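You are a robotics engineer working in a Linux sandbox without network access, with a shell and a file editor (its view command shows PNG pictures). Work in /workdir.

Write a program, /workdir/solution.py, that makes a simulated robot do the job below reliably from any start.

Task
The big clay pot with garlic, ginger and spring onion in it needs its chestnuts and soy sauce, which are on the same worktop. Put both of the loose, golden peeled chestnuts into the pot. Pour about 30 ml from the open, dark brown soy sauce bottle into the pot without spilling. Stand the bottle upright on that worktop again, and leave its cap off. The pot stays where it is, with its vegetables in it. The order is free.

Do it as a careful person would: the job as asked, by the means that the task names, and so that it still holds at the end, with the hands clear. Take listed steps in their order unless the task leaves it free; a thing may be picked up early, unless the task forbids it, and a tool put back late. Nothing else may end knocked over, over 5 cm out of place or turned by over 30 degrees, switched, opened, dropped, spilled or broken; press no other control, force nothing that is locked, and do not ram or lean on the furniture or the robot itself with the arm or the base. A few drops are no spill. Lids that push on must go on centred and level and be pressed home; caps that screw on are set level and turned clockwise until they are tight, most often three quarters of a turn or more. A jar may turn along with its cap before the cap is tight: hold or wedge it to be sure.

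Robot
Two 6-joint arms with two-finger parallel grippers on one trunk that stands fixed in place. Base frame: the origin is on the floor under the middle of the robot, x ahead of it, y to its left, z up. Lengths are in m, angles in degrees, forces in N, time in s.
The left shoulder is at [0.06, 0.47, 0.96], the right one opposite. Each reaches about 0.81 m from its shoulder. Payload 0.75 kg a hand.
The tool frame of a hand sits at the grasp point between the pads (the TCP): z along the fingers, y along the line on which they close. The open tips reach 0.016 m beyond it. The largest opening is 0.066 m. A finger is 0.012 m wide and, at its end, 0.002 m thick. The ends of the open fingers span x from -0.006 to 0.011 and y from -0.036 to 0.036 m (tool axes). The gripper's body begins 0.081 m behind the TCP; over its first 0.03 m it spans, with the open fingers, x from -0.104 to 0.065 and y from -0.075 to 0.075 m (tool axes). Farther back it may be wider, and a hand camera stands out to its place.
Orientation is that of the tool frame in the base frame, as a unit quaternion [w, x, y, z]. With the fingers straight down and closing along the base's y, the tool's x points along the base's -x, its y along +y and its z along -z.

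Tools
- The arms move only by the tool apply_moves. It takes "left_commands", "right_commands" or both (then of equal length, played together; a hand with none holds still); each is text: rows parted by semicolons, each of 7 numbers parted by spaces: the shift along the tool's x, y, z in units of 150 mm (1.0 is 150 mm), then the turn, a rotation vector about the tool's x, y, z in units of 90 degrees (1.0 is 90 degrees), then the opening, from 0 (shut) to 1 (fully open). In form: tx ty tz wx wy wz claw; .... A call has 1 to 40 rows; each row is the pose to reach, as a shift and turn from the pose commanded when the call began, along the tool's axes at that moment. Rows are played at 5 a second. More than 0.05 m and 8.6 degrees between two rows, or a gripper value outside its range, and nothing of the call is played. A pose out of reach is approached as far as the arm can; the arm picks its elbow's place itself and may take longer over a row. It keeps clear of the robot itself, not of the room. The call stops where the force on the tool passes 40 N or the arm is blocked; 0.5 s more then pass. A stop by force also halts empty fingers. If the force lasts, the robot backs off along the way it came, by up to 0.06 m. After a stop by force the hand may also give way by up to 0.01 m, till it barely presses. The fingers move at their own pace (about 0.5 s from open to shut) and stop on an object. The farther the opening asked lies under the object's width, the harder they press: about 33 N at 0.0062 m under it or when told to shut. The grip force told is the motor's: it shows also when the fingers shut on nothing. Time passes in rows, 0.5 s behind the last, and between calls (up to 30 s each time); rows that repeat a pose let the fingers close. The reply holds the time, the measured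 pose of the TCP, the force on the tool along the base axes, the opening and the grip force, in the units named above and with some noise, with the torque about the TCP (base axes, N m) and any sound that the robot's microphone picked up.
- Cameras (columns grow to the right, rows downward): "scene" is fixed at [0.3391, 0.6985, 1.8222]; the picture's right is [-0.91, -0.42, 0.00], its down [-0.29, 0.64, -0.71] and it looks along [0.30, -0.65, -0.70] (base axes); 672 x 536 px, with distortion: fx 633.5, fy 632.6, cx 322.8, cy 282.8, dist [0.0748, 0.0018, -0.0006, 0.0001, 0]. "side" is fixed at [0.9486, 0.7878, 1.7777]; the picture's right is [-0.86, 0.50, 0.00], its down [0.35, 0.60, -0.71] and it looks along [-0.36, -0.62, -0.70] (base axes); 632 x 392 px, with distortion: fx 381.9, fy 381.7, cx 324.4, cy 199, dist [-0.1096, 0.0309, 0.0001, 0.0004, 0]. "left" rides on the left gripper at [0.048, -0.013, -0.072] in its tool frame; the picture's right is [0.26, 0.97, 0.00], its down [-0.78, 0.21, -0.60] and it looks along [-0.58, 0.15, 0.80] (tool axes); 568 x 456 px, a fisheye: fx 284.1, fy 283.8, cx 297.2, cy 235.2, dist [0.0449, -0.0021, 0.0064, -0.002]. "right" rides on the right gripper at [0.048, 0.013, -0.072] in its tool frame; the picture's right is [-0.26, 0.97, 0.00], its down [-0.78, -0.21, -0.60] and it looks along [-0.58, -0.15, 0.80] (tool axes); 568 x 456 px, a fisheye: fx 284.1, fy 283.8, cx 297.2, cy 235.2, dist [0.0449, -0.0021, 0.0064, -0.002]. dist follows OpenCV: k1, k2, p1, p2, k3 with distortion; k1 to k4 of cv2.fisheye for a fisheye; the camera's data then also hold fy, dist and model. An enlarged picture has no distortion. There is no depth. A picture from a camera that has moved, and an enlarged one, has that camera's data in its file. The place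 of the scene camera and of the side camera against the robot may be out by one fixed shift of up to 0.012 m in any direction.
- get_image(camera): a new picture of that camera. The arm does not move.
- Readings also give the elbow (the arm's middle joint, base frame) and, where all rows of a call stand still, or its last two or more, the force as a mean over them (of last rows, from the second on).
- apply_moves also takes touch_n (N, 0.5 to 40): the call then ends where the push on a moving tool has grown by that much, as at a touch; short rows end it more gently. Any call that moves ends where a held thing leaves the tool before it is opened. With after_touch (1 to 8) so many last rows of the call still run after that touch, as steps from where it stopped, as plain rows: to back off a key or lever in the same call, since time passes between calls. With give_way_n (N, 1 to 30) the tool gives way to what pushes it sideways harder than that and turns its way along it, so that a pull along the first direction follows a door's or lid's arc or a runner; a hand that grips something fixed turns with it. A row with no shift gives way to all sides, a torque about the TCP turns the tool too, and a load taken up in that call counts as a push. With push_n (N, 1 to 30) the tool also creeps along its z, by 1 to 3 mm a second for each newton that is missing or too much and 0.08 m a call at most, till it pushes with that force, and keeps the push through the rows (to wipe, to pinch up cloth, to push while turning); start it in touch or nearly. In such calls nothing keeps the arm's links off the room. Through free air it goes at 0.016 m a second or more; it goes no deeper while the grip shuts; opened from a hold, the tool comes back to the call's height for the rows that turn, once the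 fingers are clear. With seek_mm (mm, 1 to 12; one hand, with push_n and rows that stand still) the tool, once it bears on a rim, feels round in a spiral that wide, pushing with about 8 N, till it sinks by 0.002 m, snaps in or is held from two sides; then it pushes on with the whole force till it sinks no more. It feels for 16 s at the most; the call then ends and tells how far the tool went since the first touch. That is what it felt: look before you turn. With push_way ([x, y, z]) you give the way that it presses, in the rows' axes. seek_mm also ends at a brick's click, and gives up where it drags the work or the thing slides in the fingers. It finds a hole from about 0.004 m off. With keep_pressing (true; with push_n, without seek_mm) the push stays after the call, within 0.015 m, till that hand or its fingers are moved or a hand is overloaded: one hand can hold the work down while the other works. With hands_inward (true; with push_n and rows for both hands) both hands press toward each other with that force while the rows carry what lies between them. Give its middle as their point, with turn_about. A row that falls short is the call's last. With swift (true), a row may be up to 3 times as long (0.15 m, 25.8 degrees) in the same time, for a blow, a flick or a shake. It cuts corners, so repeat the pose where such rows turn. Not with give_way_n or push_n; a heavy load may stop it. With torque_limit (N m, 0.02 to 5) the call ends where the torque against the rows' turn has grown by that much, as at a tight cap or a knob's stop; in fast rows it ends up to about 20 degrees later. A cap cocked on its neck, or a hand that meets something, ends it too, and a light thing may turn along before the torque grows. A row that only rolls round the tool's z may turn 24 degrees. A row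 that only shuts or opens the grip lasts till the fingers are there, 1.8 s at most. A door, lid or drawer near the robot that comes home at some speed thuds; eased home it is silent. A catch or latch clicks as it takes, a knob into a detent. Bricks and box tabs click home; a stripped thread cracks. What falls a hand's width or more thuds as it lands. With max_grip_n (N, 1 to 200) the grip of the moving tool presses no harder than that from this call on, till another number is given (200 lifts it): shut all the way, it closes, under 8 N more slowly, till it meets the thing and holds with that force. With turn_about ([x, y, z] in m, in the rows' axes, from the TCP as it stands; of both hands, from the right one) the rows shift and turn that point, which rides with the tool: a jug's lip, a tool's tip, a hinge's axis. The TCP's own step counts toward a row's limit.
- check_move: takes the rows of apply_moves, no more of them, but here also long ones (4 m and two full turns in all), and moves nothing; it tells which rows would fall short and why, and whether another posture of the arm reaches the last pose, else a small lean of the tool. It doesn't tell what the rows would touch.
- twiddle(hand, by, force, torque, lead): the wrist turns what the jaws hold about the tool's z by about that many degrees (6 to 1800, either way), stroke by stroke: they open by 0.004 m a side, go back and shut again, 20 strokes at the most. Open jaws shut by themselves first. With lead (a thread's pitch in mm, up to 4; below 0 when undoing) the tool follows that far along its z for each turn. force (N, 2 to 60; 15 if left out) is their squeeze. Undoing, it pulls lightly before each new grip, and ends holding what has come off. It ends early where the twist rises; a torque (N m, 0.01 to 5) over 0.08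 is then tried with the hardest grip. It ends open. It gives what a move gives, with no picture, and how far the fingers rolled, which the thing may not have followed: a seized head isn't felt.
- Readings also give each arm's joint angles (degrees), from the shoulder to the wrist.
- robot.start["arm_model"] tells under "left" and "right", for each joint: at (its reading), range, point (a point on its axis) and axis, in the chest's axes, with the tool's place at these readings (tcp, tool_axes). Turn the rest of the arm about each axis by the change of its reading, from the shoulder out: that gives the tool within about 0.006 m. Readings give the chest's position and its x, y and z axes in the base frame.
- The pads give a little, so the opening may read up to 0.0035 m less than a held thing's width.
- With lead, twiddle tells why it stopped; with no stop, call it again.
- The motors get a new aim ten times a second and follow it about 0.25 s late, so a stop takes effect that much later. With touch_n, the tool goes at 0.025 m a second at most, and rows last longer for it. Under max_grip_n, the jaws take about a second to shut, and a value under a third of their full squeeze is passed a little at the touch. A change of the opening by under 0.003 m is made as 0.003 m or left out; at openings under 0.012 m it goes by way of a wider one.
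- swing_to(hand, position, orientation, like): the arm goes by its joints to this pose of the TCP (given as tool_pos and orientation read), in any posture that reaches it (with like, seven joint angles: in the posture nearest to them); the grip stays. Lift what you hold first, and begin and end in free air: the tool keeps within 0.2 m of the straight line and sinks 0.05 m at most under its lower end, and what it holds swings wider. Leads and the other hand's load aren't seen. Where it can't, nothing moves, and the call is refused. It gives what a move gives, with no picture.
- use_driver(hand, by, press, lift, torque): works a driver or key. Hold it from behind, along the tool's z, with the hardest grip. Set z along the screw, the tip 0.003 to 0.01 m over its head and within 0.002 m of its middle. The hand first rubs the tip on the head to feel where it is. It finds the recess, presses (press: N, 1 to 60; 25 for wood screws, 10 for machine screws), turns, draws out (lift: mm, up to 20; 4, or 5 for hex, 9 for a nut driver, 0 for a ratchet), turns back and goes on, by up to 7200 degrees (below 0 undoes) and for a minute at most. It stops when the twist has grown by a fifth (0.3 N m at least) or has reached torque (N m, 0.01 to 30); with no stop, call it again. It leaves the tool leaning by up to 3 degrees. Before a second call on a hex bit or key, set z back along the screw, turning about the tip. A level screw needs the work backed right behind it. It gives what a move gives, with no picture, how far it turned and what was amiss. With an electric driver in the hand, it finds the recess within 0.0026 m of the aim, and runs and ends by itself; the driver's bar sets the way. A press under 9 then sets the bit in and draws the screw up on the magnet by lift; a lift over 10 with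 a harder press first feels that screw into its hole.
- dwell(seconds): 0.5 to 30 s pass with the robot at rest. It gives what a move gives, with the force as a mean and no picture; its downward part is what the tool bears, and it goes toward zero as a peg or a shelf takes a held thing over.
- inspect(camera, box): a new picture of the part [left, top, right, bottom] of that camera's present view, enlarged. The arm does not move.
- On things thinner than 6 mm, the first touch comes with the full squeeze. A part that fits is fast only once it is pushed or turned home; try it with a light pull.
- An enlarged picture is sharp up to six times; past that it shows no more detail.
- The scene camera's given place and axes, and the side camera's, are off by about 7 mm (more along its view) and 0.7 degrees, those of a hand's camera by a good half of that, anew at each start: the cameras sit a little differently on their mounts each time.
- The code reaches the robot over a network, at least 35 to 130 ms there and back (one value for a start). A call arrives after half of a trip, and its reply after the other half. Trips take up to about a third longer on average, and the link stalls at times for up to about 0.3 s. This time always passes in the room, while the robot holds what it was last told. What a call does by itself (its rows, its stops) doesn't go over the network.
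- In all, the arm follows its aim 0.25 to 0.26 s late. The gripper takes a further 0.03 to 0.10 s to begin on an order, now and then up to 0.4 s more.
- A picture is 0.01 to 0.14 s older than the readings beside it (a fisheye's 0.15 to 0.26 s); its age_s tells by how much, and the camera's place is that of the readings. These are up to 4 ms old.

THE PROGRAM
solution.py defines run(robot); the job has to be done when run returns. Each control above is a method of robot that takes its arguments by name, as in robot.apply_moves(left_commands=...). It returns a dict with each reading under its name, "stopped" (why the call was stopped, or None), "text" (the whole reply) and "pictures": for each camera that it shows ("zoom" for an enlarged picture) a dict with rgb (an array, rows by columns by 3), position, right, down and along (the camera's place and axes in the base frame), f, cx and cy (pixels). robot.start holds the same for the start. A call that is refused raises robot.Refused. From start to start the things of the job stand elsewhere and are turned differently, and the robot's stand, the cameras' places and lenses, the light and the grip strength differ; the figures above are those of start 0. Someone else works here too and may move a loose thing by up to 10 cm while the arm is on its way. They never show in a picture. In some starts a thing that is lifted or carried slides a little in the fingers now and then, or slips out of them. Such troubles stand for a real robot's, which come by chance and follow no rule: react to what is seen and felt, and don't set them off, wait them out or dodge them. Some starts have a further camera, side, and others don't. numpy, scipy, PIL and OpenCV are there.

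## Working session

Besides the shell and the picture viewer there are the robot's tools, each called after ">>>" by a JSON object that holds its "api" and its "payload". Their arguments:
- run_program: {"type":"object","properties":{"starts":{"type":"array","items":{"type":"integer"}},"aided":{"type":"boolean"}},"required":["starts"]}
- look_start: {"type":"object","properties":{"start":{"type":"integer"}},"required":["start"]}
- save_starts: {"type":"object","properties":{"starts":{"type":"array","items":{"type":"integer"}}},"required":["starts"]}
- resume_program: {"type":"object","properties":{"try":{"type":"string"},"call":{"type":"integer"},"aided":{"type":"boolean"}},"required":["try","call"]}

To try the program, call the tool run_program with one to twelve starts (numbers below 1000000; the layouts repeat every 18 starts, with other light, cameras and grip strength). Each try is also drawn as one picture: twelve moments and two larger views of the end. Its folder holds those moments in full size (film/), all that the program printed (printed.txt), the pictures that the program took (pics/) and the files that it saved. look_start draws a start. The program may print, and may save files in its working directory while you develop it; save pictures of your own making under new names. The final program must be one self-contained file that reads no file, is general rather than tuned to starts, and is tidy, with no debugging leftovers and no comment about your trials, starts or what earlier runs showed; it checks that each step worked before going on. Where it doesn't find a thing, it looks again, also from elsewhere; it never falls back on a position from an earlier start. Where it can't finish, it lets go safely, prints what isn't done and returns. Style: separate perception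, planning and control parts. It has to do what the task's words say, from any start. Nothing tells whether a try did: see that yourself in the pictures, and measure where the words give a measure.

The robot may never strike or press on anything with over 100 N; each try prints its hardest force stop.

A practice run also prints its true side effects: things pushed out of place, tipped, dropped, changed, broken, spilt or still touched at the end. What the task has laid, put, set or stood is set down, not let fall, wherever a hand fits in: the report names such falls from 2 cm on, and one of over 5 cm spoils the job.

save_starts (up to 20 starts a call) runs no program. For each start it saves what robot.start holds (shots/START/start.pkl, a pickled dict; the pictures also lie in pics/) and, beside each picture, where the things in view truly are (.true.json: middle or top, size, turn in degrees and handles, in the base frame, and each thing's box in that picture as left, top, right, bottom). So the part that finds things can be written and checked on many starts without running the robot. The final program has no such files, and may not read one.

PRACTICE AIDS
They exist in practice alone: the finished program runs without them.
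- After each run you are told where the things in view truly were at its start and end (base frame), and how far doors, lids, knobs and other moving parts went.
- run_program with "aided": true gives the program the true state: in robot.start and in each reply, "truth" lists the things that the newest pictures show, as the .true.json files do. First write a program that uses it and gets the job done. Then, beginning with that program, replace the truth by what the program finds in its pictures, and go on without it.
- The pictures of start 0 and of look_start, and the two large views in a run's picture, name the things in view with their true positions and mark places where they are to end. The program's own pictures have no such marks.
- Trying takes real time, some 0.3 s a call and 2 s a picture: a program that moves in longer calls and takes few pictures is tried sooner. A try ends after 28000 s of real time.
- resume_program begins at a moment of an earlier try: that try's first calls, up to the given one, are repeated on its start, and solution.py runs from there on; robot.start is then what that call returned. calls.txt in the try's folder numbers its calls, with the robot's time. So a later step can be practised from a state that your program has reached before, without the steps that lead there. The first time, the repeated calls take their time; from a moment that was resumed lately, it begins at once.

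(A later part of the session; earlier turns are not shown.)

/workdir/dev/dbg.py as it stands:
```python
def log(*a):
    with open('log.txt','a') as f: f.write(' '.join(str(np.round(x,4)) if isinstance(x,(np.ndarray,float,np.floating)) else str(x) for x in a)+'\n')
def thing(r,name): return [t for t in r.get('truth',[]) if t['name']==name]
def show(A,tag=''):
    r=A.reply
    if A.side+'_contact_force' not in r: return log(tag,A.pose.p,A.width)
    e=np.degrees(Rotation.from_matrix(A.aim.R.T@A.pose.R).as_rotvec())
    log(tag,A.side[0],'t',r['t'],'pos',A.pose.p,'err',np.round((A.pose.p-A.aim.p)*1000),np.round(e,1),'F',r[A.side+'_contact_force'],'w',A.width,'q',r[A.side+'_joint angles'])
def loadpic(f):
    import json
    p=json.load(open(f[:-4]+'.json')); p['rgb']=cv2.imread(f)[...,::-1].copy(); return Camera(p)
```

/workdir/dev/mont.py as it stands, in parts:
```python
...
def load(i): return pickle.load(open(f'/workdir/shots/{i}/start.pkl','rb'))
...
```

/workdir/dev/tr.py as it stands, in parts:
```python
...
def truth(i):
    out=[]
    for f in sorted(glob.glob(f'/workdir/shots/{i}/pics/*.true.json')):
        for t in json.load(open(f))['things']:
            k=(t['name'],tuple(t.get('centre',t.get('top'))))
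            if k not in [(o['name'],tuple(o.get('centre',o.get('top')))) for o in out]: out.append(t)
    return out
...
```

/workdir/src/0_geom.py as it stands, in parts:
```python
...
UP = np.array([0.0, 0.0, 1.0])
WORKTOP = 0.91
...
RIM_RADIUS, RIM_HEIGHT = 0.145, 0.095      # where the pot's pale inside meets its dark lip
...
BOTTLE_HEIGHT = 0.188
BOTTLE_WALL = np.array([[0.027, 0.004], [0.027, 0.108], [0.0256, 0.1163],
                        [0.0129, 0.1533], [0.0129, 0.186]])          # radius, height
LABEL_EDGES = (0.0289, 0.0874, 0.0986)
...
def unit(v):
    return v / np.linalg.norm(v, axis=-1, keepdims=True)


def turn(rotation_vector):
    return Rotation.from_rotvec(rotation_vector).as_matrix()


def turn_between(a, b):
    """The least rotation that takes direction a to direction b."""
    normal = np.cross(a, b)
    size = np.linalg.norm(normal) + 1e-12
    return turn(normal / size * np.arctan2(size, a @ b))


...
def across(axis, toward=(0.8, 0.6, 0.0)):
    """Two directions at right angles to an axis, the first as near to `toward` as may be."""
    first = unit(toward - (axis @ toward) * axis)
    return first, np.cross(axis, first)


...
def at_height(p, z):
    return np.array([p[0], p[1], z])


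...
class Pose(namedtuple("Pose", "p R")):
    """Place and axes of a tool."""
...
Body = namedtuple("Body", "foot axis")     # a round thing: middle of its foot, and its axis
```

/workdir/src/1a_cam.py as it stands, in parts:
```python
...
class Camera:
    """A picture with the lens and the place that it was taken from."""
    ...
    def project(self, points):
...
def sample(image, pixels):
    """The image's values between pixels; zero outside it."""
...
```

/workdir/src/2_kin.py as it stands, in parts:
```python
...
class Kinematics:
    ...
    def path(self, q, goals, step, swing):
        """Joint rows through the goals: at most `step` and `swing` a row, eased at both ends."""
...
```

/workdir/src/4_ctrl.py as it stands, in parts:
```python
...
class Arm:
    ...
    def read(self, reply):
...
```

View /workdir/dev/v.png

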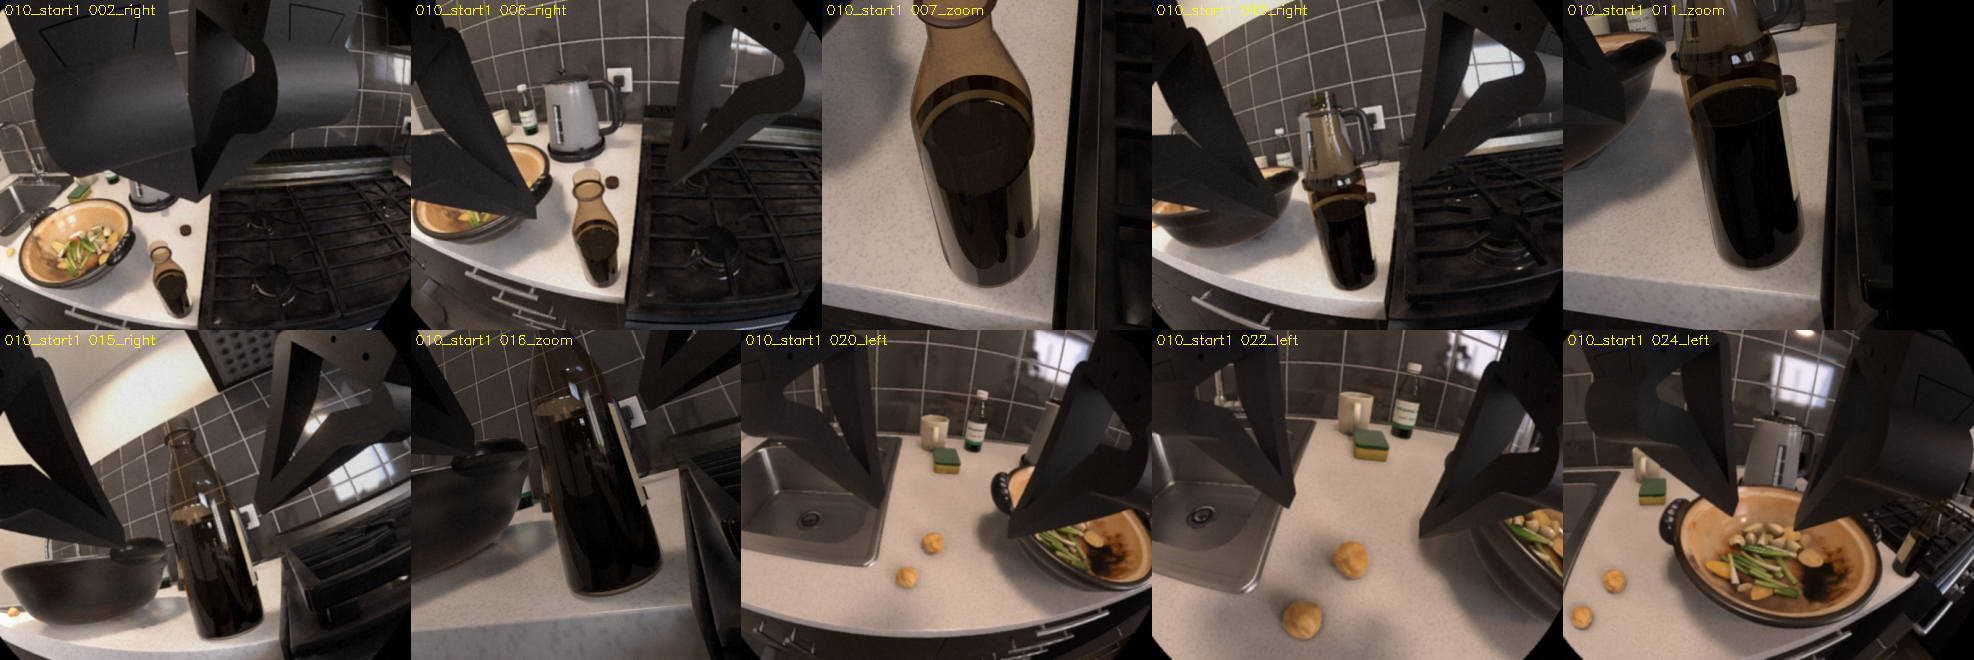

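>>> {"api": "run_program", "payload": {"starts": [20,21,23,26,29,32,34,35,36], "aided": true}}

```text
start 20: the program ran to its end; ended at 24 s after 21 calls; force stops 0; side effects: none; picture: runs/011_start20/film.png
truly, at the start (base frame, m): peeled chestnut middle [0.613, 0.232, 0.921], turned 166.0 degrees; clay pot middle [0.636, -0.081, 0.965], turned -6.0 degrees; peeled chestnut middle [0.611, 0.18, 0.921], turned 98.0 degrees; soy sauce bottle middle [0.617, -0.33, 1.004], turned -175.0 degrees; sink unit worktop top [0.808, -0.067, 0.91], turned -90.0 degrees; front left burner knob middle [0.413, -0.504, 0.866], turned to 0.0 degrees (shut 0.0, open 270.0); rear left burner knob middle [0.413, -0.621, 0.866], turned to 0.0 degrees (shut 0.0, open 270.0); medium burner cap middle [0.598, -0.528, 0.918], turned -180.0 degrees; oven dial middle [0.413, -0.758, 0.866], turned to 0.0 degrees (shut 0.0, open 270.0)
truly, at the end (base frame, m): peeled chestnut middle [0.613, 0.232, 0.921], turned 166.0 degrees; clay pot middle [0.636, -0.081, 0.965], turned -6.0 degrees; peeled chestnut middle [0.611, 0.18, 0.921], turned 98.0 degrees; soy sauce bottle middle [0.617, -0.33, 1.004], turned -175.0 degrees; sink unit worktop top [0.808, -0.067, 0.91], turned -90.0 degrees; ginger slice middle [0.571, -0.02, 0.933], turned -22.0 degrees; garlic clove middle [0.556, -0.051, 0.936], turned -149.0 degrees; garlic clove middle [0.597, -0.003, 0.932], turned -40.0 degrees; garlic clove middle [0.602, -0.028, 0.93], turned -160.0 degrees; garlic clove middle [0.588, -0.054, 0.93], turned -77.0 degrees; garlic clove middle [0.548, -0.093, 0.934], turned -74.0 degrees; spring onion piece middle [0.567, -0.078, 0.93], turned 153.0 degrees;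 ginger slice middle [0.571, -0.071, 0.924], turned -7.0 degrees; ginger slice middle [0.635, -0.01, 0.925], turned -8.0 degrees; spring onion piece middle [0.607, -0.056, 0.925], turned -127.0 degrees; garlic clove middle [0.572, -0.102, 0.929], turned 0.0 degrees
truly, parts that move: front left burner knob turns from 0 (shut) to 270 (open) degrees: 0 at the start, 0 to 0 on the way, 0 at the end; rear left burner knob turns from 0 (shut) to 270 (open) degrees: 0 at the start, 0 to 0 on the way, 0 at the end; oven dial turns from 0 (shut) to 270 (open) degrees: 0 at the start, 0 to 0 on the way, 0 at the end

start 21: the program ran to its end; ended at 26 s after 21 calls; force stops 0; side effects: none; picture: runs/011_start21/film.png
truly, at the start (base frame, m): peeled chestnut middle [0.65, 0.319, 0.921], turned -70.0 degrees; clay pot middle [0.632, 0.061, 0.965], turned 174.0 degrees; peeled chestnut middle [0.514, 0.337, 0.921], turned -139.0 degrees; soy sauce bottle middle [0.669, -0.192, 1.004], turned -157.0 degrees; rear left burner knob middle [0.413, -0.521, 0.866], turned to 0.0 degrees (shut 0.0, open 270.0); front left burner knob middle [0.413, -0.404, 0.866], turned to 0.0 degrees (shut 0.0, open 270.0); oven dial middle [0.413, -0.658, 0.866], turned to 0.0 degrees (shut 0.0, open 270.0); medium burner cap middle [0.598, -0.428, 0.918], turned -180.0 degrees
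truly, at the end (base frame, m): peeled chestnut middle [0.65, 0.319, 0.921], turned -70.0 degrees; clay pot middle [0.632, 0.061, 0.965], turned 174.0 degrees; peeled chestnut middle [0.514, 0.337, 0.921], turned -139.0 degrees; soy sauce bottle middle [0.669, -0.192, 1.004], turned -157.0 degrees; sink unit worktop top [0.808, 0.033, 0.91], turned -90.0 degrees; garlic clove middle [0.594, 0.121, 0.926], turned 105.0 degrees; ginger slice middle [0.585, 0.097, 0.924], turned 174.0 degrees; spring onion piece middle [0.569, 0.065, 0.926], turned -119.0 degrees; ginger slice middle [0.628, 0.151, 0.935], turned 163.0 degrees; spring onion piece middle [0.581, 0.074, 0.927], turned -113.0 degrees; spring onion piece middle [0.627, 0.132, 0.931], turned -1.0 degrees; spring onion piece middle [0.6, 0.082, 0.928], turned 55.0 degrees; spring onion piece middle [0.635, 0.12, 0.925], turned -137.0 degrees; spring onion piece middle [0.631, 0.104, 0.924], turned 49.0 degrees; spring onion piece middle [0.638, 0.085, 0.928], turned 40.0 degrees; spring onion piece middle [0.642, 0.102, 0.924], turned 46.0 degrees
truly, parts that move: rear left burner knob turns from 0 (shut) to 270 (open) degrees: 0 at the start, 0 to 0 on the way, 0 at the end; front left burner knob turns from 0 (shut) to 270 (open) degrees: 0 at the start, 0 to 0 on the way, 0 at the end; oven dial turns from 0 (shut) to 270 (open) degrees: 0 at the start, 0 to 0 on the way, 0 at the end; kettle switch turns from 0 (shut) to 14 (open) degrees: 0 at the start, 0 to 0 on the way, 0 at the end; kettle lid turns from 0 (shut) to 82 (open) degrees: -0 at the start, -0 to -0 on the way, -0 at the end

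start 23: the program ran to its end; ended at 23 s after 21 calls; force stops 0; side effects: none; picture: runs/011_start23/film.png
truly, at the start (base frame, m): peeled chestnut middle [0.535, 0.253, 0.921], turned 109.0 degrees; clay pot middle [0.62, 0.02, 0.965], turned 180.0 degrees; peeled chestnut middle [0.553, 0.325, 0.921], turned 29.0 degrees; soy sauce bottle middle [0.683, -0.241, 1.004], turned -110.0 degrees; sink unit worktop top [0.808, 0.033, 0.91], turned -90.0 degrees; rear left burner knob middle [0.413, -0.521, 0.866], turned to 0.0 degrees (shut 0.0, open 270.0); front left burner knob middle [0.413, -0.404, 0.866], turned to 0.0 degrees (shut 0.0, open 270.0); oven dial middle [0.413, -0.658, 0.866], turned to 0.0 degrees (shut 0.0, open 270.0); medium burner cap middle [0.598, -0.428, 0.918], turned -180.0 degrees; garlic clove middle [0.576, 0.076, 0.926], turned 111.0 degrees; ginger slice middle [0.57, 0.051, 0.924], turned 180.0 degrees; ginger slice middle [0.607, 0.109, 0.935], turned 169.0 degrees; spring onion piece middle [0.557, 0.017, 0.926], turned -113.0 degrees; spring onion piece middle [0.568, 0.028, 0.927], turned -107.0 degrees; spring onion piece middle [0.607, 0.09, 0.931], turned 5.0 degrees; spring onion piece middle [0.585, 0.037, 0.928], turned 61.0 degrees
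truly, at the end (base frame, m): peeled chestnut middle [0.535, 0.253, 0.921], turned 109.0 degrees; clay pot middle [0.62, 0.02, 0.965], turned 180.0 degrees; peeled chestnut middle [0.553, 0.325, 0.921], turned 29.0 degrees; soy sauce bottle middle [0.683, -0.241, 1.004], turned -110.0 degrees; sink unit worktop top [0.808, 0.033, 0.91], turned -90.0 degrees; garlic clove middle [0.576, 0.076, 0.926], turned 111.0 degrees; ginger slice middle [0.607, 0.109, 0.935], turned 169.0 degrees; spring onion piece middle [0.607, 0.09, 0.931], turned 5.0 degrees; ginger slice middle [0.57, 0.051, 0.924], turned 180.0 degrees; spring onion piece middle [0.568, 0.028, 0.927], turned -107.0 degrees; spring onion piece middle [0.585, 0.037, 0.928], turned 61.0 degrees; spring onion piece middle [0.557, 0.017, 0.926], turned -113.0 degrees; spring onion piece middle [0.616, 0.079, 0.925], turned -131.0 degrees; spring onion piece middle [0.615, 0.062, 0.924], turned 55.0 degrees; spring onion piece middle [0.624, 0.044, 0.928], turned 46.0 degrees; spring onion piece middle [0.626, 0.062, 0.924], turned 52.0 degrees
truly, parts that move: rear left burner knob turns from 0 (shut) to 270 (open) degrees: 0 at the start, 0 to 0 on the way, 0 at the end; front left burner knob turns from 0 (shut) to 270 (open) degrees: 0 at the start, 0 to 0 on the way, 0 at the end; oven dial turns from 0 (shut) to 270 (open) degrees: 0 at the start, 0 to 0 on the way, 0 at the end; kettle switch turns from 0 (shut) to 14 (open) degrees: 0 at the start, 0 to 0 on the way, 0 at the end

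start 26: the program ran to its end; ended at 27 s after 21 calls; force stops 0; side effects: none; picture: runs/011_start26/film.png
truly, at the start (base frame, m): peeled chestnut middle [0.619, 0.352, 0.921], turned 167.0 degrees; clay pot middle [0.62, 0.07, 0.965], turned 180.0 degrees; peeled chestnut middle [0.556, 0.388, 0.921], turned -39.0 degrees; soy sauce bottle middle [0.638, -0.184, 1.004], turned -40.0 degrees; sink unit worktop top [0.808, 0.083, 0.91], turned -90.0 degrees; rear left burner knob middle [0.413, -0.471, 0.866], turned to 0.0 degrees (shut 0.0, open 270.0); front left burner knob middle [0.413, -0.354, 0.866], turned to 0.0 degrees (shut 0.0, open 270.0); oven dial middle [0.413, -0.608, 0.866], turned to 0.0 degrees (shut 0.0, open 270.0); medium burner cap middle [0.598, -0.378, 0.918], turned -180.0 degrees; rear right burner knob middle [0.413, -0.745, 0.866], turned to 0.0 degrees (shut 0.0, open 270.0)
truly, at the end (base frame, m): peeled chestnut middle [0.619, 0.352, 0.921], turned 167.0 degrees; clay pot middle [0.62, 0.07, 0.965], turned 180.0 degrees; peeled chestnut middle [0.556, 0.388, 0.921], turned -39.0 degrees; soy sauce bottle middle [0.638, -0.184, 1.004], turned -40.0 degrees; sink unit worktop top [0.808, 0.083, 0.91], turned -90.0 degrees; garlic clove middle [0.576, 0.126, 0.926], turned 111.0 degrees; ginger slice middle [0.607, 0.159, 0.935], turned 169.0 degrees; ginger slice middle [0.57, 0.101, 0.924], turned 180.0 degrees; spring onion piece middle [0.607, 0.14, 0.931], turned 5.0 degrees; spring onion piece middle [0.568, 0.078, 0.927], turned -107.0 degrees; spring onion piece middle [0.557, 0.067, 0.926], turned -113.0 degrees; spring onion piece middle [0.585, 0.087, 0.928], turned 61.0 degrees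; spring onion piece middle [0.616, 0.129, 0.925], turned -131.0 degrees; spring onion piece middle [0.615, 0.112, 0.924], turned 55.0 degrees; spring onion piece middle [0.624, 0.094, 0.928], turned 46.0 degrees; spring onion piece middle [0.626, 0.112, 0.924], turned 52.0 degrees
truly, parts that move: rear left burner knob turns from 0 (shut) to 270 (open) degrees: 0 at the start, 0 to 0 on the way, 0 at the end; front left burner knob turns from 0 (shut) to 270 (open) degrees: 0 at the start, 0 to 0 on the way, 0 at the end; oven dial turns from 0 (shut) to 270 (open) degrees: 0 at the start, 0 to 0 on the way, 0 at the end; rear right burner knob turns from 0 (shut) to 270 (open) degrees: 0 at the start, 0 to 0 on the way, 0 at the end; kettle switch turns from 0 (shut) to 14 (open) degrees: 0 at the start, 0 to 0 on the way, 0 at the end

start 29: the program ran to its end; ended at 24 s after 21 calls; force stops 0; side effects: none; picture: runs/011_start29/film.png
truly, at the start (base frame, m): peeled chestnut middle [0.537, 0.271, 0.921], turned -154.0 degrees; clay pot middle [0.62, 0.02, 0.965], turned 180.0 degrees; peeled chestnut middle [0.647, 0.272, 0.921], turned -11.0 degrees; soy sauce bottle middle [0.608, -0.247, 1.004], turned -15.0 degrees; sink unit worktop top [0.808, 0.033, 0.91], turned -90.0 degrees; rear left burner knob middle [0.413, -0.521, 0.866], turned to 0.0 degrees (shut 0.0, open 270.0); front left burner knob middle [0.413, -0.404, 0.866], turned to 0.0 degrees (shut 0.0, open 270.0); oven dial middle [0.413, -0.658, 0.866], turned to 0.0 degrees (shut 0.0, open 270.0); medium burner cap middle [0.598, -0.428, 0.918], turned -180.0 degrees; spring onion piece middle [0.557, 0.017, 0.926], turned -113.0 degrees; ginger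 slice middle [0.57, 0.051, 0.924], turned 180.0 degrees; garlic clove middle [0.576, 0.076, 0.926], turned 111.0 degrees; spring onion piece middle [0.568, 0.028, 0.927], turned -107.0 degrees; rear right burner knob middle [0.413, -0.795, 0.866], turned to 0.0 degrees (shut 0.0, open 270.0)
truly, at the end (base frame, m): peeled chestnut middle [0.537, 0.271, 0.921], turned -154.0 degrees; clay pot middle [0.62, 0.02, 0.965], turned 180.0 degrees; peeled chestnut middle [0.647, 0.272, 0.921], turned -11.0 degrees; soy sauce bottle middle [0.608, -0.247, 1.004], turned -15.0 degrees; sink unit worktop top [0.808, 0.033, 0.91], turned -90.0 degrees; ginger slice middle [0.607, 0.109, 0.935], turned 169.0 degrees; garlic clove middle [0.576, 0.076, 0.926], turned 111.0 degrees; spring onion piece middle [0.607, 0.09, 0.931], turned 5.0 degrees; ginger slice middle [0.57, 0.051, 0.924], turned 180.0 degrees; spring onion piece middle [0.568, 0.028, 0.927], turned -107.0 degrees; spring onion piece middle [0.585, 0.037, 0.928], turned 61.0 degrees; spring onion piece middle [0.557, 0.017, 0.926], turned -113.0 degrees; spring onion piece middle [0.616, 0.079, 0.925], turned -131.0 degrees; spring onion piece middle [0.615, 0.062, 0.924], turned 55.0 degrees; spring onion piece middle [0.624, 0.044, 0.928], turned 46.0 degrees; spring onion piece middle [0.626, 0.062, 0.924], turned 52.0 degrees
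truly, parts that move: rear left burner knob turns from 0 (shut) to 270 (open) degrees: 0 at the start, 0 to 0 on the way, 0 at the end; front left burner knob turns from 0 (shut) to 270 (open) degrees: 0 at the start, 0 to 0 on the way, 0 at the end; oven dial turns from 0 (shut) to 270 (open) degrees: 0 at the start, 0 to 0 on the way, 0 at the end; rear right burner knob turns from 0 (shut) to 270 (open) degrees: 0 at the start, 0 to 0 on the way, 0 at the end

start 32: the program ran to its end; ended at 23 s after 21 calls; force stops 0; side effects: none; picture: runs/011_start32/film.png
truly, at the start (base frame, m): peeled chestnut middle [0.541, 0.25, 0.921], turned 5.0 degrees; clay pot middle [0.62, -0.03, 0.965], turned 180.0 degrees; peeled chestnut middle [0.616, 0.249, 0.921], turned 55.0 degrees; soy sauce bottle middle [0.562, -0.298, 1.004], turned -81.0 degrees; sink unit worktop top [0.808, -0.017, 0.91], turned -90.0 degrees; front left burner knob middle [0.413, -0.454, 0.866], turned to 0.0 degrees (shut 0.0, open 270.0); rear left burner knob middle [0.413, -0.571, 0.866], turned to 0.0 degrees (shut 0.0, open 270.0); medium burner cap middle [0.598, -0.478, 0.918], turned -180.0 degrees; oven dial middle [0.413, -0.708, 0.866], turned to 0.0 degrees (shut 0.0, open 270.0)
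truly, at the end (base frame, m): peeled chestnut middle [0.541, 0.25, 0.921], turned 5.0 degrees; clay pot middle [0.62, -0.03, 0.965], turned 180.0 degrees; peeled chestnut middle [0.616, 0.249, 0.921], turned 55.0 degrees; soy sauce bottle middle [0.562, -0.298, 1.004], turned -81.0 degrees; sink unit worktop top [0.808, -0.017, 0.91], turned -90.0 degrees; ginger slice middle [0.607, 0.059, 0.935], turned 169.0 degrees; garlic clove middle [0.576, 0.026, 0.926], turned 111.0 degrees; spring onion piece middle [0.607, 0.04, 0.931], turned 5.0 degrees; ginger slice middle [0.57, 0.001, 0.924], turned 180.0 degrees; spring onion piece middle [0.585, -0.013, 0.928], turned 61.0 degrees; spring onion piece middle [0.568, -0.022, 0.927], turned -107.0 degrees; spring onion piece middle [0.557, -0.033, 0.926], turned -113.0 degrees; spring onion piece middle [0.616, 0.029, 0.925], turned -131.0 degrees; spring onion piece middle [0.615, 0.012, 0.924], turned 55.0 degrees; spring onion piece middle [0.626, 0.012, 0.924], turned 52.0 degrees; spring onion piece middle [0.624, -0.006, 0.928], turned 46.0 degrees
truly, parts that move: front left burner knob turns from 0 (shut) to 270 (open) degrees: 0 at the start, 0 to 0 on the way, 0 at the end; rear left burner knob turns from 0 (shut) to 270 (open) degrees: 0 at the start, 0 to 0 on the way, 0 at the end; oven dial turns from 0 (shut) to 270 (open) degrees: 0 at the start, 0 to 0 on the way, 0 at the end

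start 34: the program ran to its end; ended at 25 s after 21 calls; force stops 0; side effects: none; picture: runs/011_start34/film.png
truly, at the start (base frame, m): peeled chestnut middle [0.588, 0.288, 0.921], turned 178.0 degrees; clay pot middle [0.62, 0.02, 0.965], turned 180.0 degrees; peeled chestnut middle [0.595, 0.238, 0.921], turned -93.0 degrees; soy sauce bottle middle [0.578, -0.208, 1.004], turned 33.0 degrees; sink unit worktop top [0.808, 0.033, 0.91], turned -90.0 degrees; rear left burner knob middle [0.413, -0.521, 0.866], turned to 0.0 degrees (shut 0.0, open 270.0); front left burner knob middle [0.413, -0.404, 0.866], turned to 0.0 degrees (shut 0.0, open 270.0); oven dial middle [0.413, -0.658, 0.866], turned to 0.0 degrees (shut 0.0, open 270.0); medium burner cap middle [0.598, -0.428, 0.918], turned -180.0 degrees; spring onion piece middle [0.557, 0.017, 0.926], turned -113.0 degrees; ginger slice middle [0.57, 0.051, 0.924], turned 180.0 degrees; garlic clove middle [0.576, 0.076, 0.926], turned 111.0 degrees; spring onion piece middle [0.568, 0.028, 0.927], turned -107.0 degrees; ginger slice middle [0.607, 0.109, 0.935], turned 169.0 degrees; spring onion piece middle [0.585, 0.037, 0.928], turned 61.0 degrees
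truly, at the end (base frame, m): peeled chestnut middle [0.588, 0.288, 0.921], turned 178.0 degrees; clay pot middle [0.62, 0.02, 0.965], turned 180.0 degrees; peeled chestnut middle [0.595, 0.238, 0.921], turned -93.0 degrees; soy sauce bottle middle [0.578, -0.208, 1.004], turned 33.0 degrees; sink unit worktop top [0.808, 0.033, 0.91], turned -90.0 degrees; ginger slice middle [0.607, 0.109, 0.935], turned 169.0 degrees; garlic clove middle [0.576, 0.076, 0.926], turned 111.0 degrees; spring onion piece middle [0.607, 0.09, 0.931], turned 5.0 degrees; ginger slice middle [0.57, 0.051, 0.924], turned 180.0 degrees; spring onion piece middle [0.568, 0.028, 0.927], turned -107.0 degrees; spring onion piece middle [0.585, 0.037, 0.928], turned 61.0 degrees; spring onion piece middle [0.557, 0.017, 0.926], turned -113.0 degrees; spring onion piece middle [0.616, 0.079, 0.925], turned -131.0 degrees; spring onion piece middle [0.615, 0.062, 0.924], turned 55.0 degrees; spring onion piece middle [0.626, 0.062, 0.924], turned 52.0 degrees; spring onion piece middle [0.624, 0.044, 0.928], turned 46.0 degrees
truly, parts that move: rear left burner knob turns from 0 (shut) to 270 (open) degrees: 0 at the start, 0 to 0 on the way, 0 at the end; front left burner knob turns from 0 (shut) to 270 (open) degrees: 0 at the start, 0 to 0 on the way, 0 at the end; oven dial turns from 0 (shut) to 270 (open) degrees: 0 at the start, 0 to 0 on the way, 0 at the end; rear right burner knob turns from 0 (shut) to 270 (open) degrees: 0 at the start, 0 to 0 on the way, 0 at the end

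start 35: the program ran to its end; ended at 24 s after 21 calls; force stops 0; side effects: none; picture: runs/011_start35/film.png
truly, at the start (base frame, m): peeled chestnut middle [0.533, 0.314, 0.921], turned -85.0 degrees; clay pot middle [0.62, 0.02, 0.965], turned 180.0 degrees; peeled chestnut middle [0.635, 0.311, 0.921], turned -108.0 degrees; soy sauce bottle middle [0.537, -0.216, 1.004], turned 28.0 degrees; sink unit worktop top [0.808, 0.033, 0.91], turned -90.0 degrees; rear left burner knob middle [0.413, -0.521, 0.866], turned to 0.0 degrees (shut 0.0, open 270.0); front left burner knob middle [0.413, -0.404, 0.866], turned to 0.0 degrees (shut 0.0, open 270.0); oven dial middle [0.413, -0.658, 0.866], turned to 0.0 degrees (shut 0.0, open 270.0); medium burner cap middle [0.598, -0.428, 0.918], turned -180.0 degrees; garlic clove middle [0.576, 0.076, 0.926], turned 111.0 degrees; ginger slice middle [0.57, 0.051, 0.924], turned 180.0 degrees; ginger slice middle [0.607, 0.109, 0.935], turned 169.0 degrees; spring onion piece middle [0.557, 0.017, 0.926], turned -113.0 degrees; spring onion piece middle [0.568, 0.028, 0.927], turned -107.0 degrees; spring onion piece middle [0.607, 0.09, 0.931], turned 5.0 degrees; spring onion piece middle [0.585, 0.037, 0.928], turned 61.0 degrees
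truly, at the end (base frame, m): peeled chestnut middle [0.533, 0.314, 0.921], turned -85.0 degrees; clay pot middle [0.62, 0.02, 0.965], turned 180.0 degrees; peeled chestnut middle [0.635, 0.311, 0.921], turned -108.0 degrees; soy sauce bottle middle [0.537, -0.216, 1.004], turned 28.0 degrees; sink unit worktop top [0.808, 0.033, 0.91], turned -90.0 degrees; ginger slice middle [0.607, 0.109, 0.935], turned 169.0 degrees; garlic clove middle [0.576, 0.076, 0.926], turned 111.0 degrees; spring onion piece middle [0.607, 0.09, 0.931], turned 5.0 degrees; ginger slice middle [0.57, 0.051, 0.924], turned 180.0 degrees; spring onion piece middle [0.568, 0.028, 0.927], turned -107.0 degrees; spring onion piece middle [0.585, 0.037, 0.928], turned 61.0 degrees; spring onion piece middle [0.557, 0.017, 0.926], turned -113.0 degrees; spring onion piece middle [0.616, 0.079, 0.925], turned -131.0 degrees; spring onion piece middle [0.615, 0.062, 0.924], turned 55.0 degrees; spring onion piece middle [0.626, 0.062, 0.924], turned 52.0 degrees; spring onion piece middle [0.624, 0.044, 0.928], turned 46.0 degrees
truly, parts that move: rear left burner knob turns from 0 (shut) to 270 (open) degrees: 0 at the start, 0 to 0 on the way, 0 at the end; front left burner knob turns from 0 (shut) to 270 (open) degrees: 0 at the start, 0 to 0 on the way, 0 at the end; oven dial turns from 0 (shut) to 270 (open) degrees: 0 at the start, 0 to 0 on the way, 0 at the end

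start 36: the program ran to its end; ended at 25 s after 21 calls; force stops 0; side effects: none; picture: runs/011_start36/film.png
truly, at the start (base frame, m): peeled chestnut middle [0.569, 0.232, 0.921], turned 56.0 degrees; clay pot middle [0.62, -0.08, 0.965], turned 180.0 degrees; peeled chestnut middle [0.637, 0.15, 0.921], turned 43.0 degrees; soy sauce bottle middle [0.661, -0.32, 1.004], turned -67.0 degrees; sink unit worktop top [0.808, -0.067, 0.91], turned -90.0 degrees; front left burner knob middle [0.413, -0.504, 0.866], turned to 0.0 degrees (shut 0.0, open 270.0); rear left burner knob middle [0.413, -0.621, 0.866], turned to 0.0 degrees (shut 0.0, open 270.0); medium burner cap middle [0.598, -0.528, 0.918], turned -180.0 degrees; oven dial middle [0.413, -0.758, 0.866], turned to 0.0 degrees (shut 0.0, open 270.0)
truly, at the end (base frame, m): peeled chestnut middle [0.569, 0.232, 0.921], turned 56.0 degrees; clay pot middle [0.62, -0.08, 0.965], turned 180.0 degrees; peeled chestnut middle [0.637, 0.15, 0.921], turned 43.0 degrees; soy sauce bottle middle [0.661, -0.32, 1.004], turned -67.0 degrees; sink unit worktop top [0.808, -0.067, 0.91], turned -90.0 degrees; ginger slice middle [0.607, 0.009, 0.935], turned 169.0 degrees; garlic clove middle [0.576, -0.024, 0.926], turned 111.0 degrees; spring onion piece middle [0.607, -0.01, 0.931], turned 5.0 degrees; ginger slice middle [0.57, -0.049, 0.924], turned 180.0 degrees; spring onion piece middle [0.585, -0.063, 0.928], turned 61.0 degrees; spring onion piece middle [0.568, -0.072, 0.927], turned -107.0 degrees; spring onion piece middle [0.616, -0.021, 0.925], turned -131.0 degrees; spring onion piece middle [0.557, -0.083, 0.926], turned -113.0 degrees; spring onion piece middle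 [0.615, -0.038, 0.924], turned 55.0 degrees; spring onion piece middle [0.626, -0.038, 0.924], turned 52.0 degrees; spring onion piece middle [0.624, -0.056, 0.928], turned 46.0 degrees
truly, parts that move: front left burner knob turns from 0 (shut) to 270 (open) degrees: 0 at the start, 0 to 0 on the way, 0 at the end; rear left burner knob turns from 0 (shut) to 270 (open) degrees: 0 at the start, 0 to 0 on the way, 0 at the end; oven dial turns from 0 (shut) to 270 (open) degrees: 0 at the start, 0 to 0 on the way, 0 at the end; kettle switch turns from 0 (shut) to 14 (open) degrees: 0 at the start, 0 to 0 on the way, 0 at the end
```

```bash
cd /workdir && cat > dev/t.py <<'EOF'
import sys,glob,pickle
exec(open('src/0_geom.py').read()+open('src/1a_cam.py').read()+open('dev/dbg.py').read())
rows=[[],[]]
for d in sorted(glob.glob('runs/01[01]_start*')):
    L=pickle.load(open(d+'/log.pkl','rb'))
    for r,k in zip(rows,('g1z','g3z')):
        im=L[k]['pic']['rgb'][::-1,::-1]; im=cv2.resize(im,(int(im.shape[1]*420/im.shape[0]),420),interpolation=cv2.INTER_AREA); w=im.shape[1]//2
        im=(255*(im[:,w-100:w+100]/255)**0.6).astype(np.uint8).copy(); cv2.putText(im,d[9:],(4,14),0,0.45,(255,255,0),1); r.append(im)
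cv2.imwrite('dev/v.png',np.vstack([np.hstack(r) for r in rows])[...,::-1])
print(L['g1z']['pic']['rgb'].shape)
EOF
python3 dev/t.py
```

```text
(568, 568, 3)
```

View /workdir/dev/v.png

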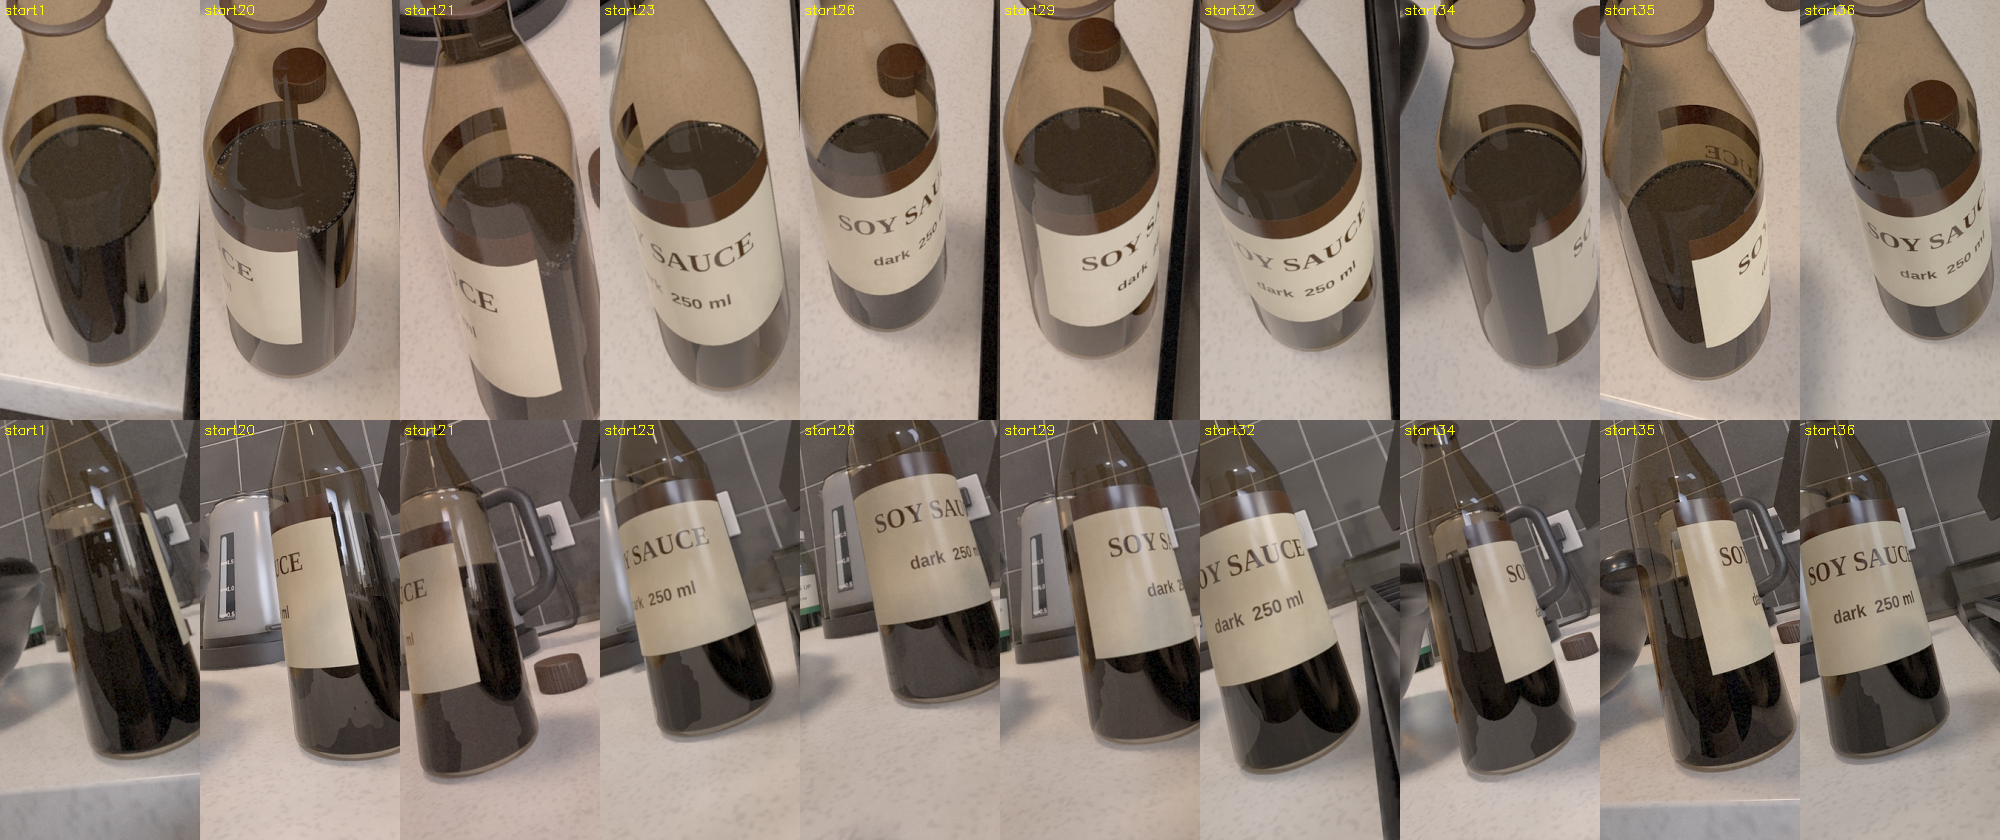

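```bash
cd /workdir && cat > src/1b_fit.py <<'EOF'
def log_colour(camera, blur):
    return cv2.GaussianBlur(np.log(camera.rgb.astype(np.float32) + 8), (0, 0), blur)


def gradients(image):
    return [cv2.Sobel(image, -1, dx, 1 - dx, ksize=1) / 2 for dx in (1, 0)]


def orange(camera):
    """From 0 to 1: how much a pixel has the colour of a chestnut or of the pot's inside."""
    colour = log_colour(camera, 0.8)
    warmth = colour[..., 0] - colour[..., 2]
    bright = colour[..., 0] - np.percentile(colour[..., 0], 97)
    return np.clip((warmth - 0.35) / 0.25, 0, 1) * np.clip((bright + 1.5) / 0.5, 0, 1)


class Edges:
    """Measures how well the points of an outline lie on edges that run their way."""

    FAIR = 0.05                            # the slope of log colour that counts as half an edge

    def __init__(self, camera):
        self.camera = camera
        gx, gy = gradients(log_colour(camera, 1.2))
        self.field = np.dstack([(gx * gx).sum(2), (gx * gy).sum(2), (gy * gy).sum(2)])

    def energy(self, pixels, normals):
        xx, xy, yy = np.moveaxis(sample(self.field, pixels), -1, 0)
        nx, ny = np.moveaxis(normals, -1, 0)
        along = xx * nx * nx + 2 * xy * nx * ny + yy * ny * ny
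        return np.maximum(along - 4 * (xx + yy - along), 0)

    def lay(self, points, tangents):
        pixels = self.camera.project(points)
        way = unit(self.camera.project(points + tangents * 1e-4) - pixels + 1e-12)
        return pixels, np.stack([-way[..., 1], way[..., 0]], -1)

    def score(self, points, tangents):
        energy = self.energy(*self.lay(points, tangents))
        return (energy / (energy + self.FAIR ** 2)).mean(-1)

    def offsets(self, pixels, normals, reach):
        """How far along each normal the nearest edge lies, and how sure that is."""
        steps = np.arange(-int(2.5 * reach) - 2, int(2.5 * reach) + 2.5, 0.5)
        energy = self.energy(pixels[:, None] + normals[:, None] * steps[:, None], normals[:, None])
        peak = (energy >= np.roll(energy, 1, 1)) & (energy > np.roll(energy, -1, 1))
        weight = peak * energy / (energy + self.FAIR ** 2) * np.exp(-(steps / reach) ** 2 / 2)
        total = weight.sum(1)
        return (weight * steps).sum(1) / (total + 1e-9), total / (total + 0.3)

    def fit(self, outline, spread, reaches):
        """The parameters, near zero by `spread`, that put outline(parameters) on the edges."""
        x, prior = np.zeros(len(spread)), np.diag(1 / np.array(spread) ** 2)
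        for reach in np.repeat(reaches, 2):
            pixels, normals = self.lay(*outline(x))
            offset, weight = self.offsets(pixels, normals, reach)
            slope = np.stack([((self.camera.project(outline(x + dx)[0]) - pixels) * normals).sum(1)
                              for dx in np.eye(len(x)) * 1e-4], 1) / 1e-4
            weight = weight / (reach ** 2 + offset ** 2)
            x = x + np.linalg.solve(slope.T @ (slope * weight[:, None]) + prior,
                                    slope.T @ (weight * offset) - prior @ x)
        return x, self.score(*outline(x))

    def fit_body(self, shape, body, lean, reaches=(4, 3, 2, 1.5, 1)):
        """Shifts and leans a round body till its outline fits; returns it with its score."""
        sideways = np.array(across(body.axis))

        def moved(x):
            axis = unit(body.axis + x[3:] @ sideways)
            return Body(body.foot + x[:3] + (body.axis - axis) * 0.09, axis)

        x, score = self.fit(lambda x: shape(moved(x), self.camera.position),
                            [0.02, 0.02, 0.02, lean, lean], reaches)
        return moved(x), score


class RimEdges(Edges):
    """Only edges that are orange on their inner side and dark on their outer side."""

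    def __init__(self, camera):
        self.camera, self.orange = camera, orange(camera)
        self.field = np.dstack(gradients(log_colour(camera, 1.2)[..., 0]))

    def energy(self, pixels, normals):
        fall = np.maximum(-(sample(self.field, pixels) * normals).sum(-1), 0)
        inside = np.maximum(*(sample(self.orange, pixels - normals * d) for d in (2, 5)))
        return (fall * inside * (1 - sample(self.orange, pixels + normals * 3))) ** 2


def ring(body, radius, height, angles, eye):
    """Points and tangents of a circle round a body; angle 0 is the side that faces the eye."""
    front, side = across(body.axis, eye - body.foot)
    cos, sin = np.cos(np.radians(angles))[:, None], np.sin(np.radians(angles))[:, None]
    return (body.foot + height * body.axis + radius * (cos * front + sin * side),
            cos * side - sin * front)


def pot_outline(pot, eye):
    return ring(pot, RIM_RADIUS, RIM_HEIGHT, np.arange(0, 360, 3), eye)


def bottle_outline(bottle, eye):
    front, side = across(bottle.axis, eye - bottle.foot)
    distance, height = (eye - bottle.foot) @ front, (eye - bottle.foot) @ bottle.axis
    parts = [ring(bottle, 0.0265, 0.001, np.linspace(-70, 70, 24), eye),
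             ring(bottle, 0.0129, BOTTLE_HEIGHT, np.arange(0, 360, 24), eye)]
    parts += [ring(bottle, 0.0273, z, np.linspace(-50, 50, 10), eye) for z in LABEL_EDGES]
    for low, high, count in zip(BOTTLE_WALL, BOTTLE_WALL[1:], (36, 3, 16, 12)):
        radius, z = np.linspace(low, high, 2 * count + 1)[1::2].T[..., None]
        taper = (high[0] - low[0]) / (high[1] - low[1])
        cos = np.clip((radius + taper * (height - z)) / distance, -1, 1)
        for sign in (-1, 1):
            out = cos * front + sign * np.sqrt(1 - cos ** 2) * side
            parts.append((bottle.foot + radius * out + z * bottle.axis, out * taper + bottle.axis))
    return tuple(np.vstack(part) for part in zip(*parts))


def find_pot(camera, leans=(0,)):
    """The pot's place and score; `leans` are the errors of the camera's pitch to allow for."""
    edges, cell = RimEdges(camera), 0.006
    grid = np.stack(np.meshgrid(np.arange(0.2, 1.3, cell), np.arange(-0.8, 0.8, cell),
                                [WORKTOP + RIM_HEIGHT], indexing="ij"), -1)[:, :, 0]
    beyond = np.hypot(*np.mgrid[-29:30, -29:30]) * cell - RIM_RADIUS
    kernel = (abs(beyond + 0.012) < 0.011) - 1.0 * (abs(beyond - 0.014) < 0.011)
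    found = []
    for lean in leans:
        tilt = turn(unit(np.cross(camera.axes[:, 2], UP)) * np.radians(lean))
        plane = camera.position + (grid - camera.position) @ tilt.T
        votes = cv2.filter2D(sample(edges.orange, camera.project(plane)), -1, kernel)
        centre = plane.reshape(-1, 3)[votes.argmax()]
        guess = Body(centre - tilt[:, 2] * RIM_HEIGHT, tilt[:, 2])
        found.append(edges.fit_body(pot_outline, guess, 0.06 if len(leans) > 1 else 0.005,
                                    (8, 6, 4, 3, 2, 1.5, 1)))
    return max(found, key=lambda item: item[1])


EOF
cat > dev/t.py <<'EOF'
import sys,glob,pickle,time
exec(open('src/0_geom.py').read()+open('src/1a_cam.py').read()+open('src/1b_fit.py').read()+open('dev/dbg.py').read())
sys.path.insert(0,'dev'); from tr import truth
np.set_printoptions(suppress=True,linewidth=200)
for i in range(18):
    s=pickle.load(open(f'shots/{i}/start.pkl','rb')); c=np.array([t for t in truth(i) if t['name']=='clay pot'][0]['centre']); o=str(i)
    for n in ('scene','side'):
        p,q=find_pot(Camera(s['pictures'][n])); o+=' | %s %.2f'%(((p.foot-at_height(c,.91))*1000).round(),q)
    print(o)
for d in sorted(glob.glob('runs/01[01]_start*')):
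    L=pickle.load(open(d+'/log.pkl','rb')); c=np.array(thing(L,'clay pot')[0]['centre']); o=d[9:]
    for k in ('rsurvey','g1','lsurvey','lpot'):
        t=time.time(); cam=Camera(L[k]['pic']); p,q=find_pot(cam,(-6,-3,0,3,6)); P=Pose(*L[k]['pose'])
        f=P.p+turn_between(p.axis,UP)@(p.foot-P.p)
        o+=' | %s %s %.2f'%(((f-at_height(c,.91))*1000).round(),np.degrees(p.axis[:2]).round(1),q)
    print(o)
print(time.time()-t)
EOF
python3 dev/t.py
```

```text
0 | [-6.  5. -5.] 0.89 | [-5. 26. 14.] 0.93
1 | [ -0.  -1. -10.] 0.94 | [7. 1. 3.] 0.89
2 | [ 8.  3. 25.] 0.81 | [13.  0. -5.] 0.86
3 | [-5. 14.  5.] 0.93 | [11.  0. -9.] 0.94
4 | [  9. -12.  -1.] 0.92 | [ 5. 18.  7.] 0.83
5 | [4. 5. 9.] 0.93 | [  1.   1. -10.] 0.91
6 | [-7. 15.  1.] 0.94 | [4. 3. 0.] 0.92
7 | [  7.  -9. -18.] 0.80 | [ 6. -3. -6.] 0.87
8 | [20. -7.  4.] 0.94 | [ 8. -4.  2.] 0.87
9 | [-12. -18.   6.] 0.87 | [  3. -10. -13.] 0.92
10 | [ 7. 10. 13.] 0.94 | [-0.  1. -9.] 0.94
11 | [-7. 25. -7.] 0.89 | [-0. -2.  7.] 0.93
12 | [16. -6. -5.] 0.84 | [ 7. -5. -8.] 0.94
13 | [ 0. -4. 10.] 0.79 | [-5. -3.  4.] 0.88
14 | [ 18.  10. -10.] 0.89 | [  7.   3. -15.] 0.93
15 | [ 8.  6. -6.] 0.92 | [ 9.  6. -8.] 0.92
16 | [7. 1. 2.] 0.87 | [-3.  9.  0.] 0.85
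17 | [-6. -4. -7.] 0.49 | [ -2. -11.   0.] 0.87
start1 | [-15.   8.   2.] [ 0.9 -0.3] 0.66 | [-12.   4.   3.] [ 1.4 -0.3] 0.45 | [-15. -13.  -4.] [-0.8 -0.9] 0.47 | [ -5. -14.  -3.] [-1.  -1.2] 0.68
start20 | [  6. -10.  -2.] [ 2.3 -4.5] 0.80 | [ 35.  32. -13.] [4.9 0.5] 0.20 | [-179.   19.  -18.] [5.5 0.1] 0.16 | [ 1. -4. -5.] [1.2 0.8] 0.77
start21 | [ 38. -13.  -5.] [0.8 1.3] 0.70 | [ 72.  21. -42.] [ 3.5 -2. ] 0.53 | [  5.  -5. -11.] [1.8 2.6] 0.50 | [  4.  -7. -12.] [2.1 2.4] 0.62
start23 | [-4.  8.  4.] [-1. -0.] 0.65 | [ 20.  14. -10.] [ 0.5 -0.6] 0.37 | [-2. -1. -7.] [2.1 1.6] 0.33 | [-0. -8. -8.] [2.8 0.9] 0.69
start26 | [-22.  10.   7.] [-1.4 -3.1] 0.65 | [-11.  15. -26.] [ 1.9 -7. ] 0.31 | [11. -3. -3.] [0.4 1.6] 0.61 | [ 6. -3. -1.] [1.  1.9] 0.66
start29 | [ 1. -1.  4.] [ 1.3 -3.3] 0.67 | [28. 52.  5.] [5.3 5.2] 0.20 | [-3. -2. -5.] [0.7 0.1] 0.31 | [ 0. -6. -4.] [1.1 0.1] 0.67
start32 | [-24.  13.  -0.] [-2.2  1.1] 0.68 | [-24.  18.   5.] [-2.   3.4] 0.28 | [ 15. -45.  -0.] [ 9.5 -1.3] 0.12 | [-4. -8.  1.] [0.6 1.3] 0.64
start34 | [  1.   6. -10.] [1.5 2.3] 0.67 | [ -0.   3. -12.] [1.1 2.3] 0.53 | [-2. -2. -1.] [ 0.7 -0.1] 0.27 | [ 1. -4. -1.] [0.7 0.4] 0.63
start35 | [-12.   1.  -2.] [ 0.7 -1. ] 0.61 | [-8. -0.  0.] [ 0.9 -0.5] 0.47 | [-10.  -5.   2.] [-1.1 -2.4] 0.34 | [-6. -2. -3.] [-1.1 -0.2] 0.56
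start36 | [10. -9. -4.] [-0.5  0.1] 0.74 | [ 37.   1. -20.] [ 3.6 -1.6] 0.30 | [-147.  -66.   -9.] [ 7.1 -1.2] 0.17 | [-2. -7. -8.] [-0.5 -2.5] 0.80
0.30754756927490234
```

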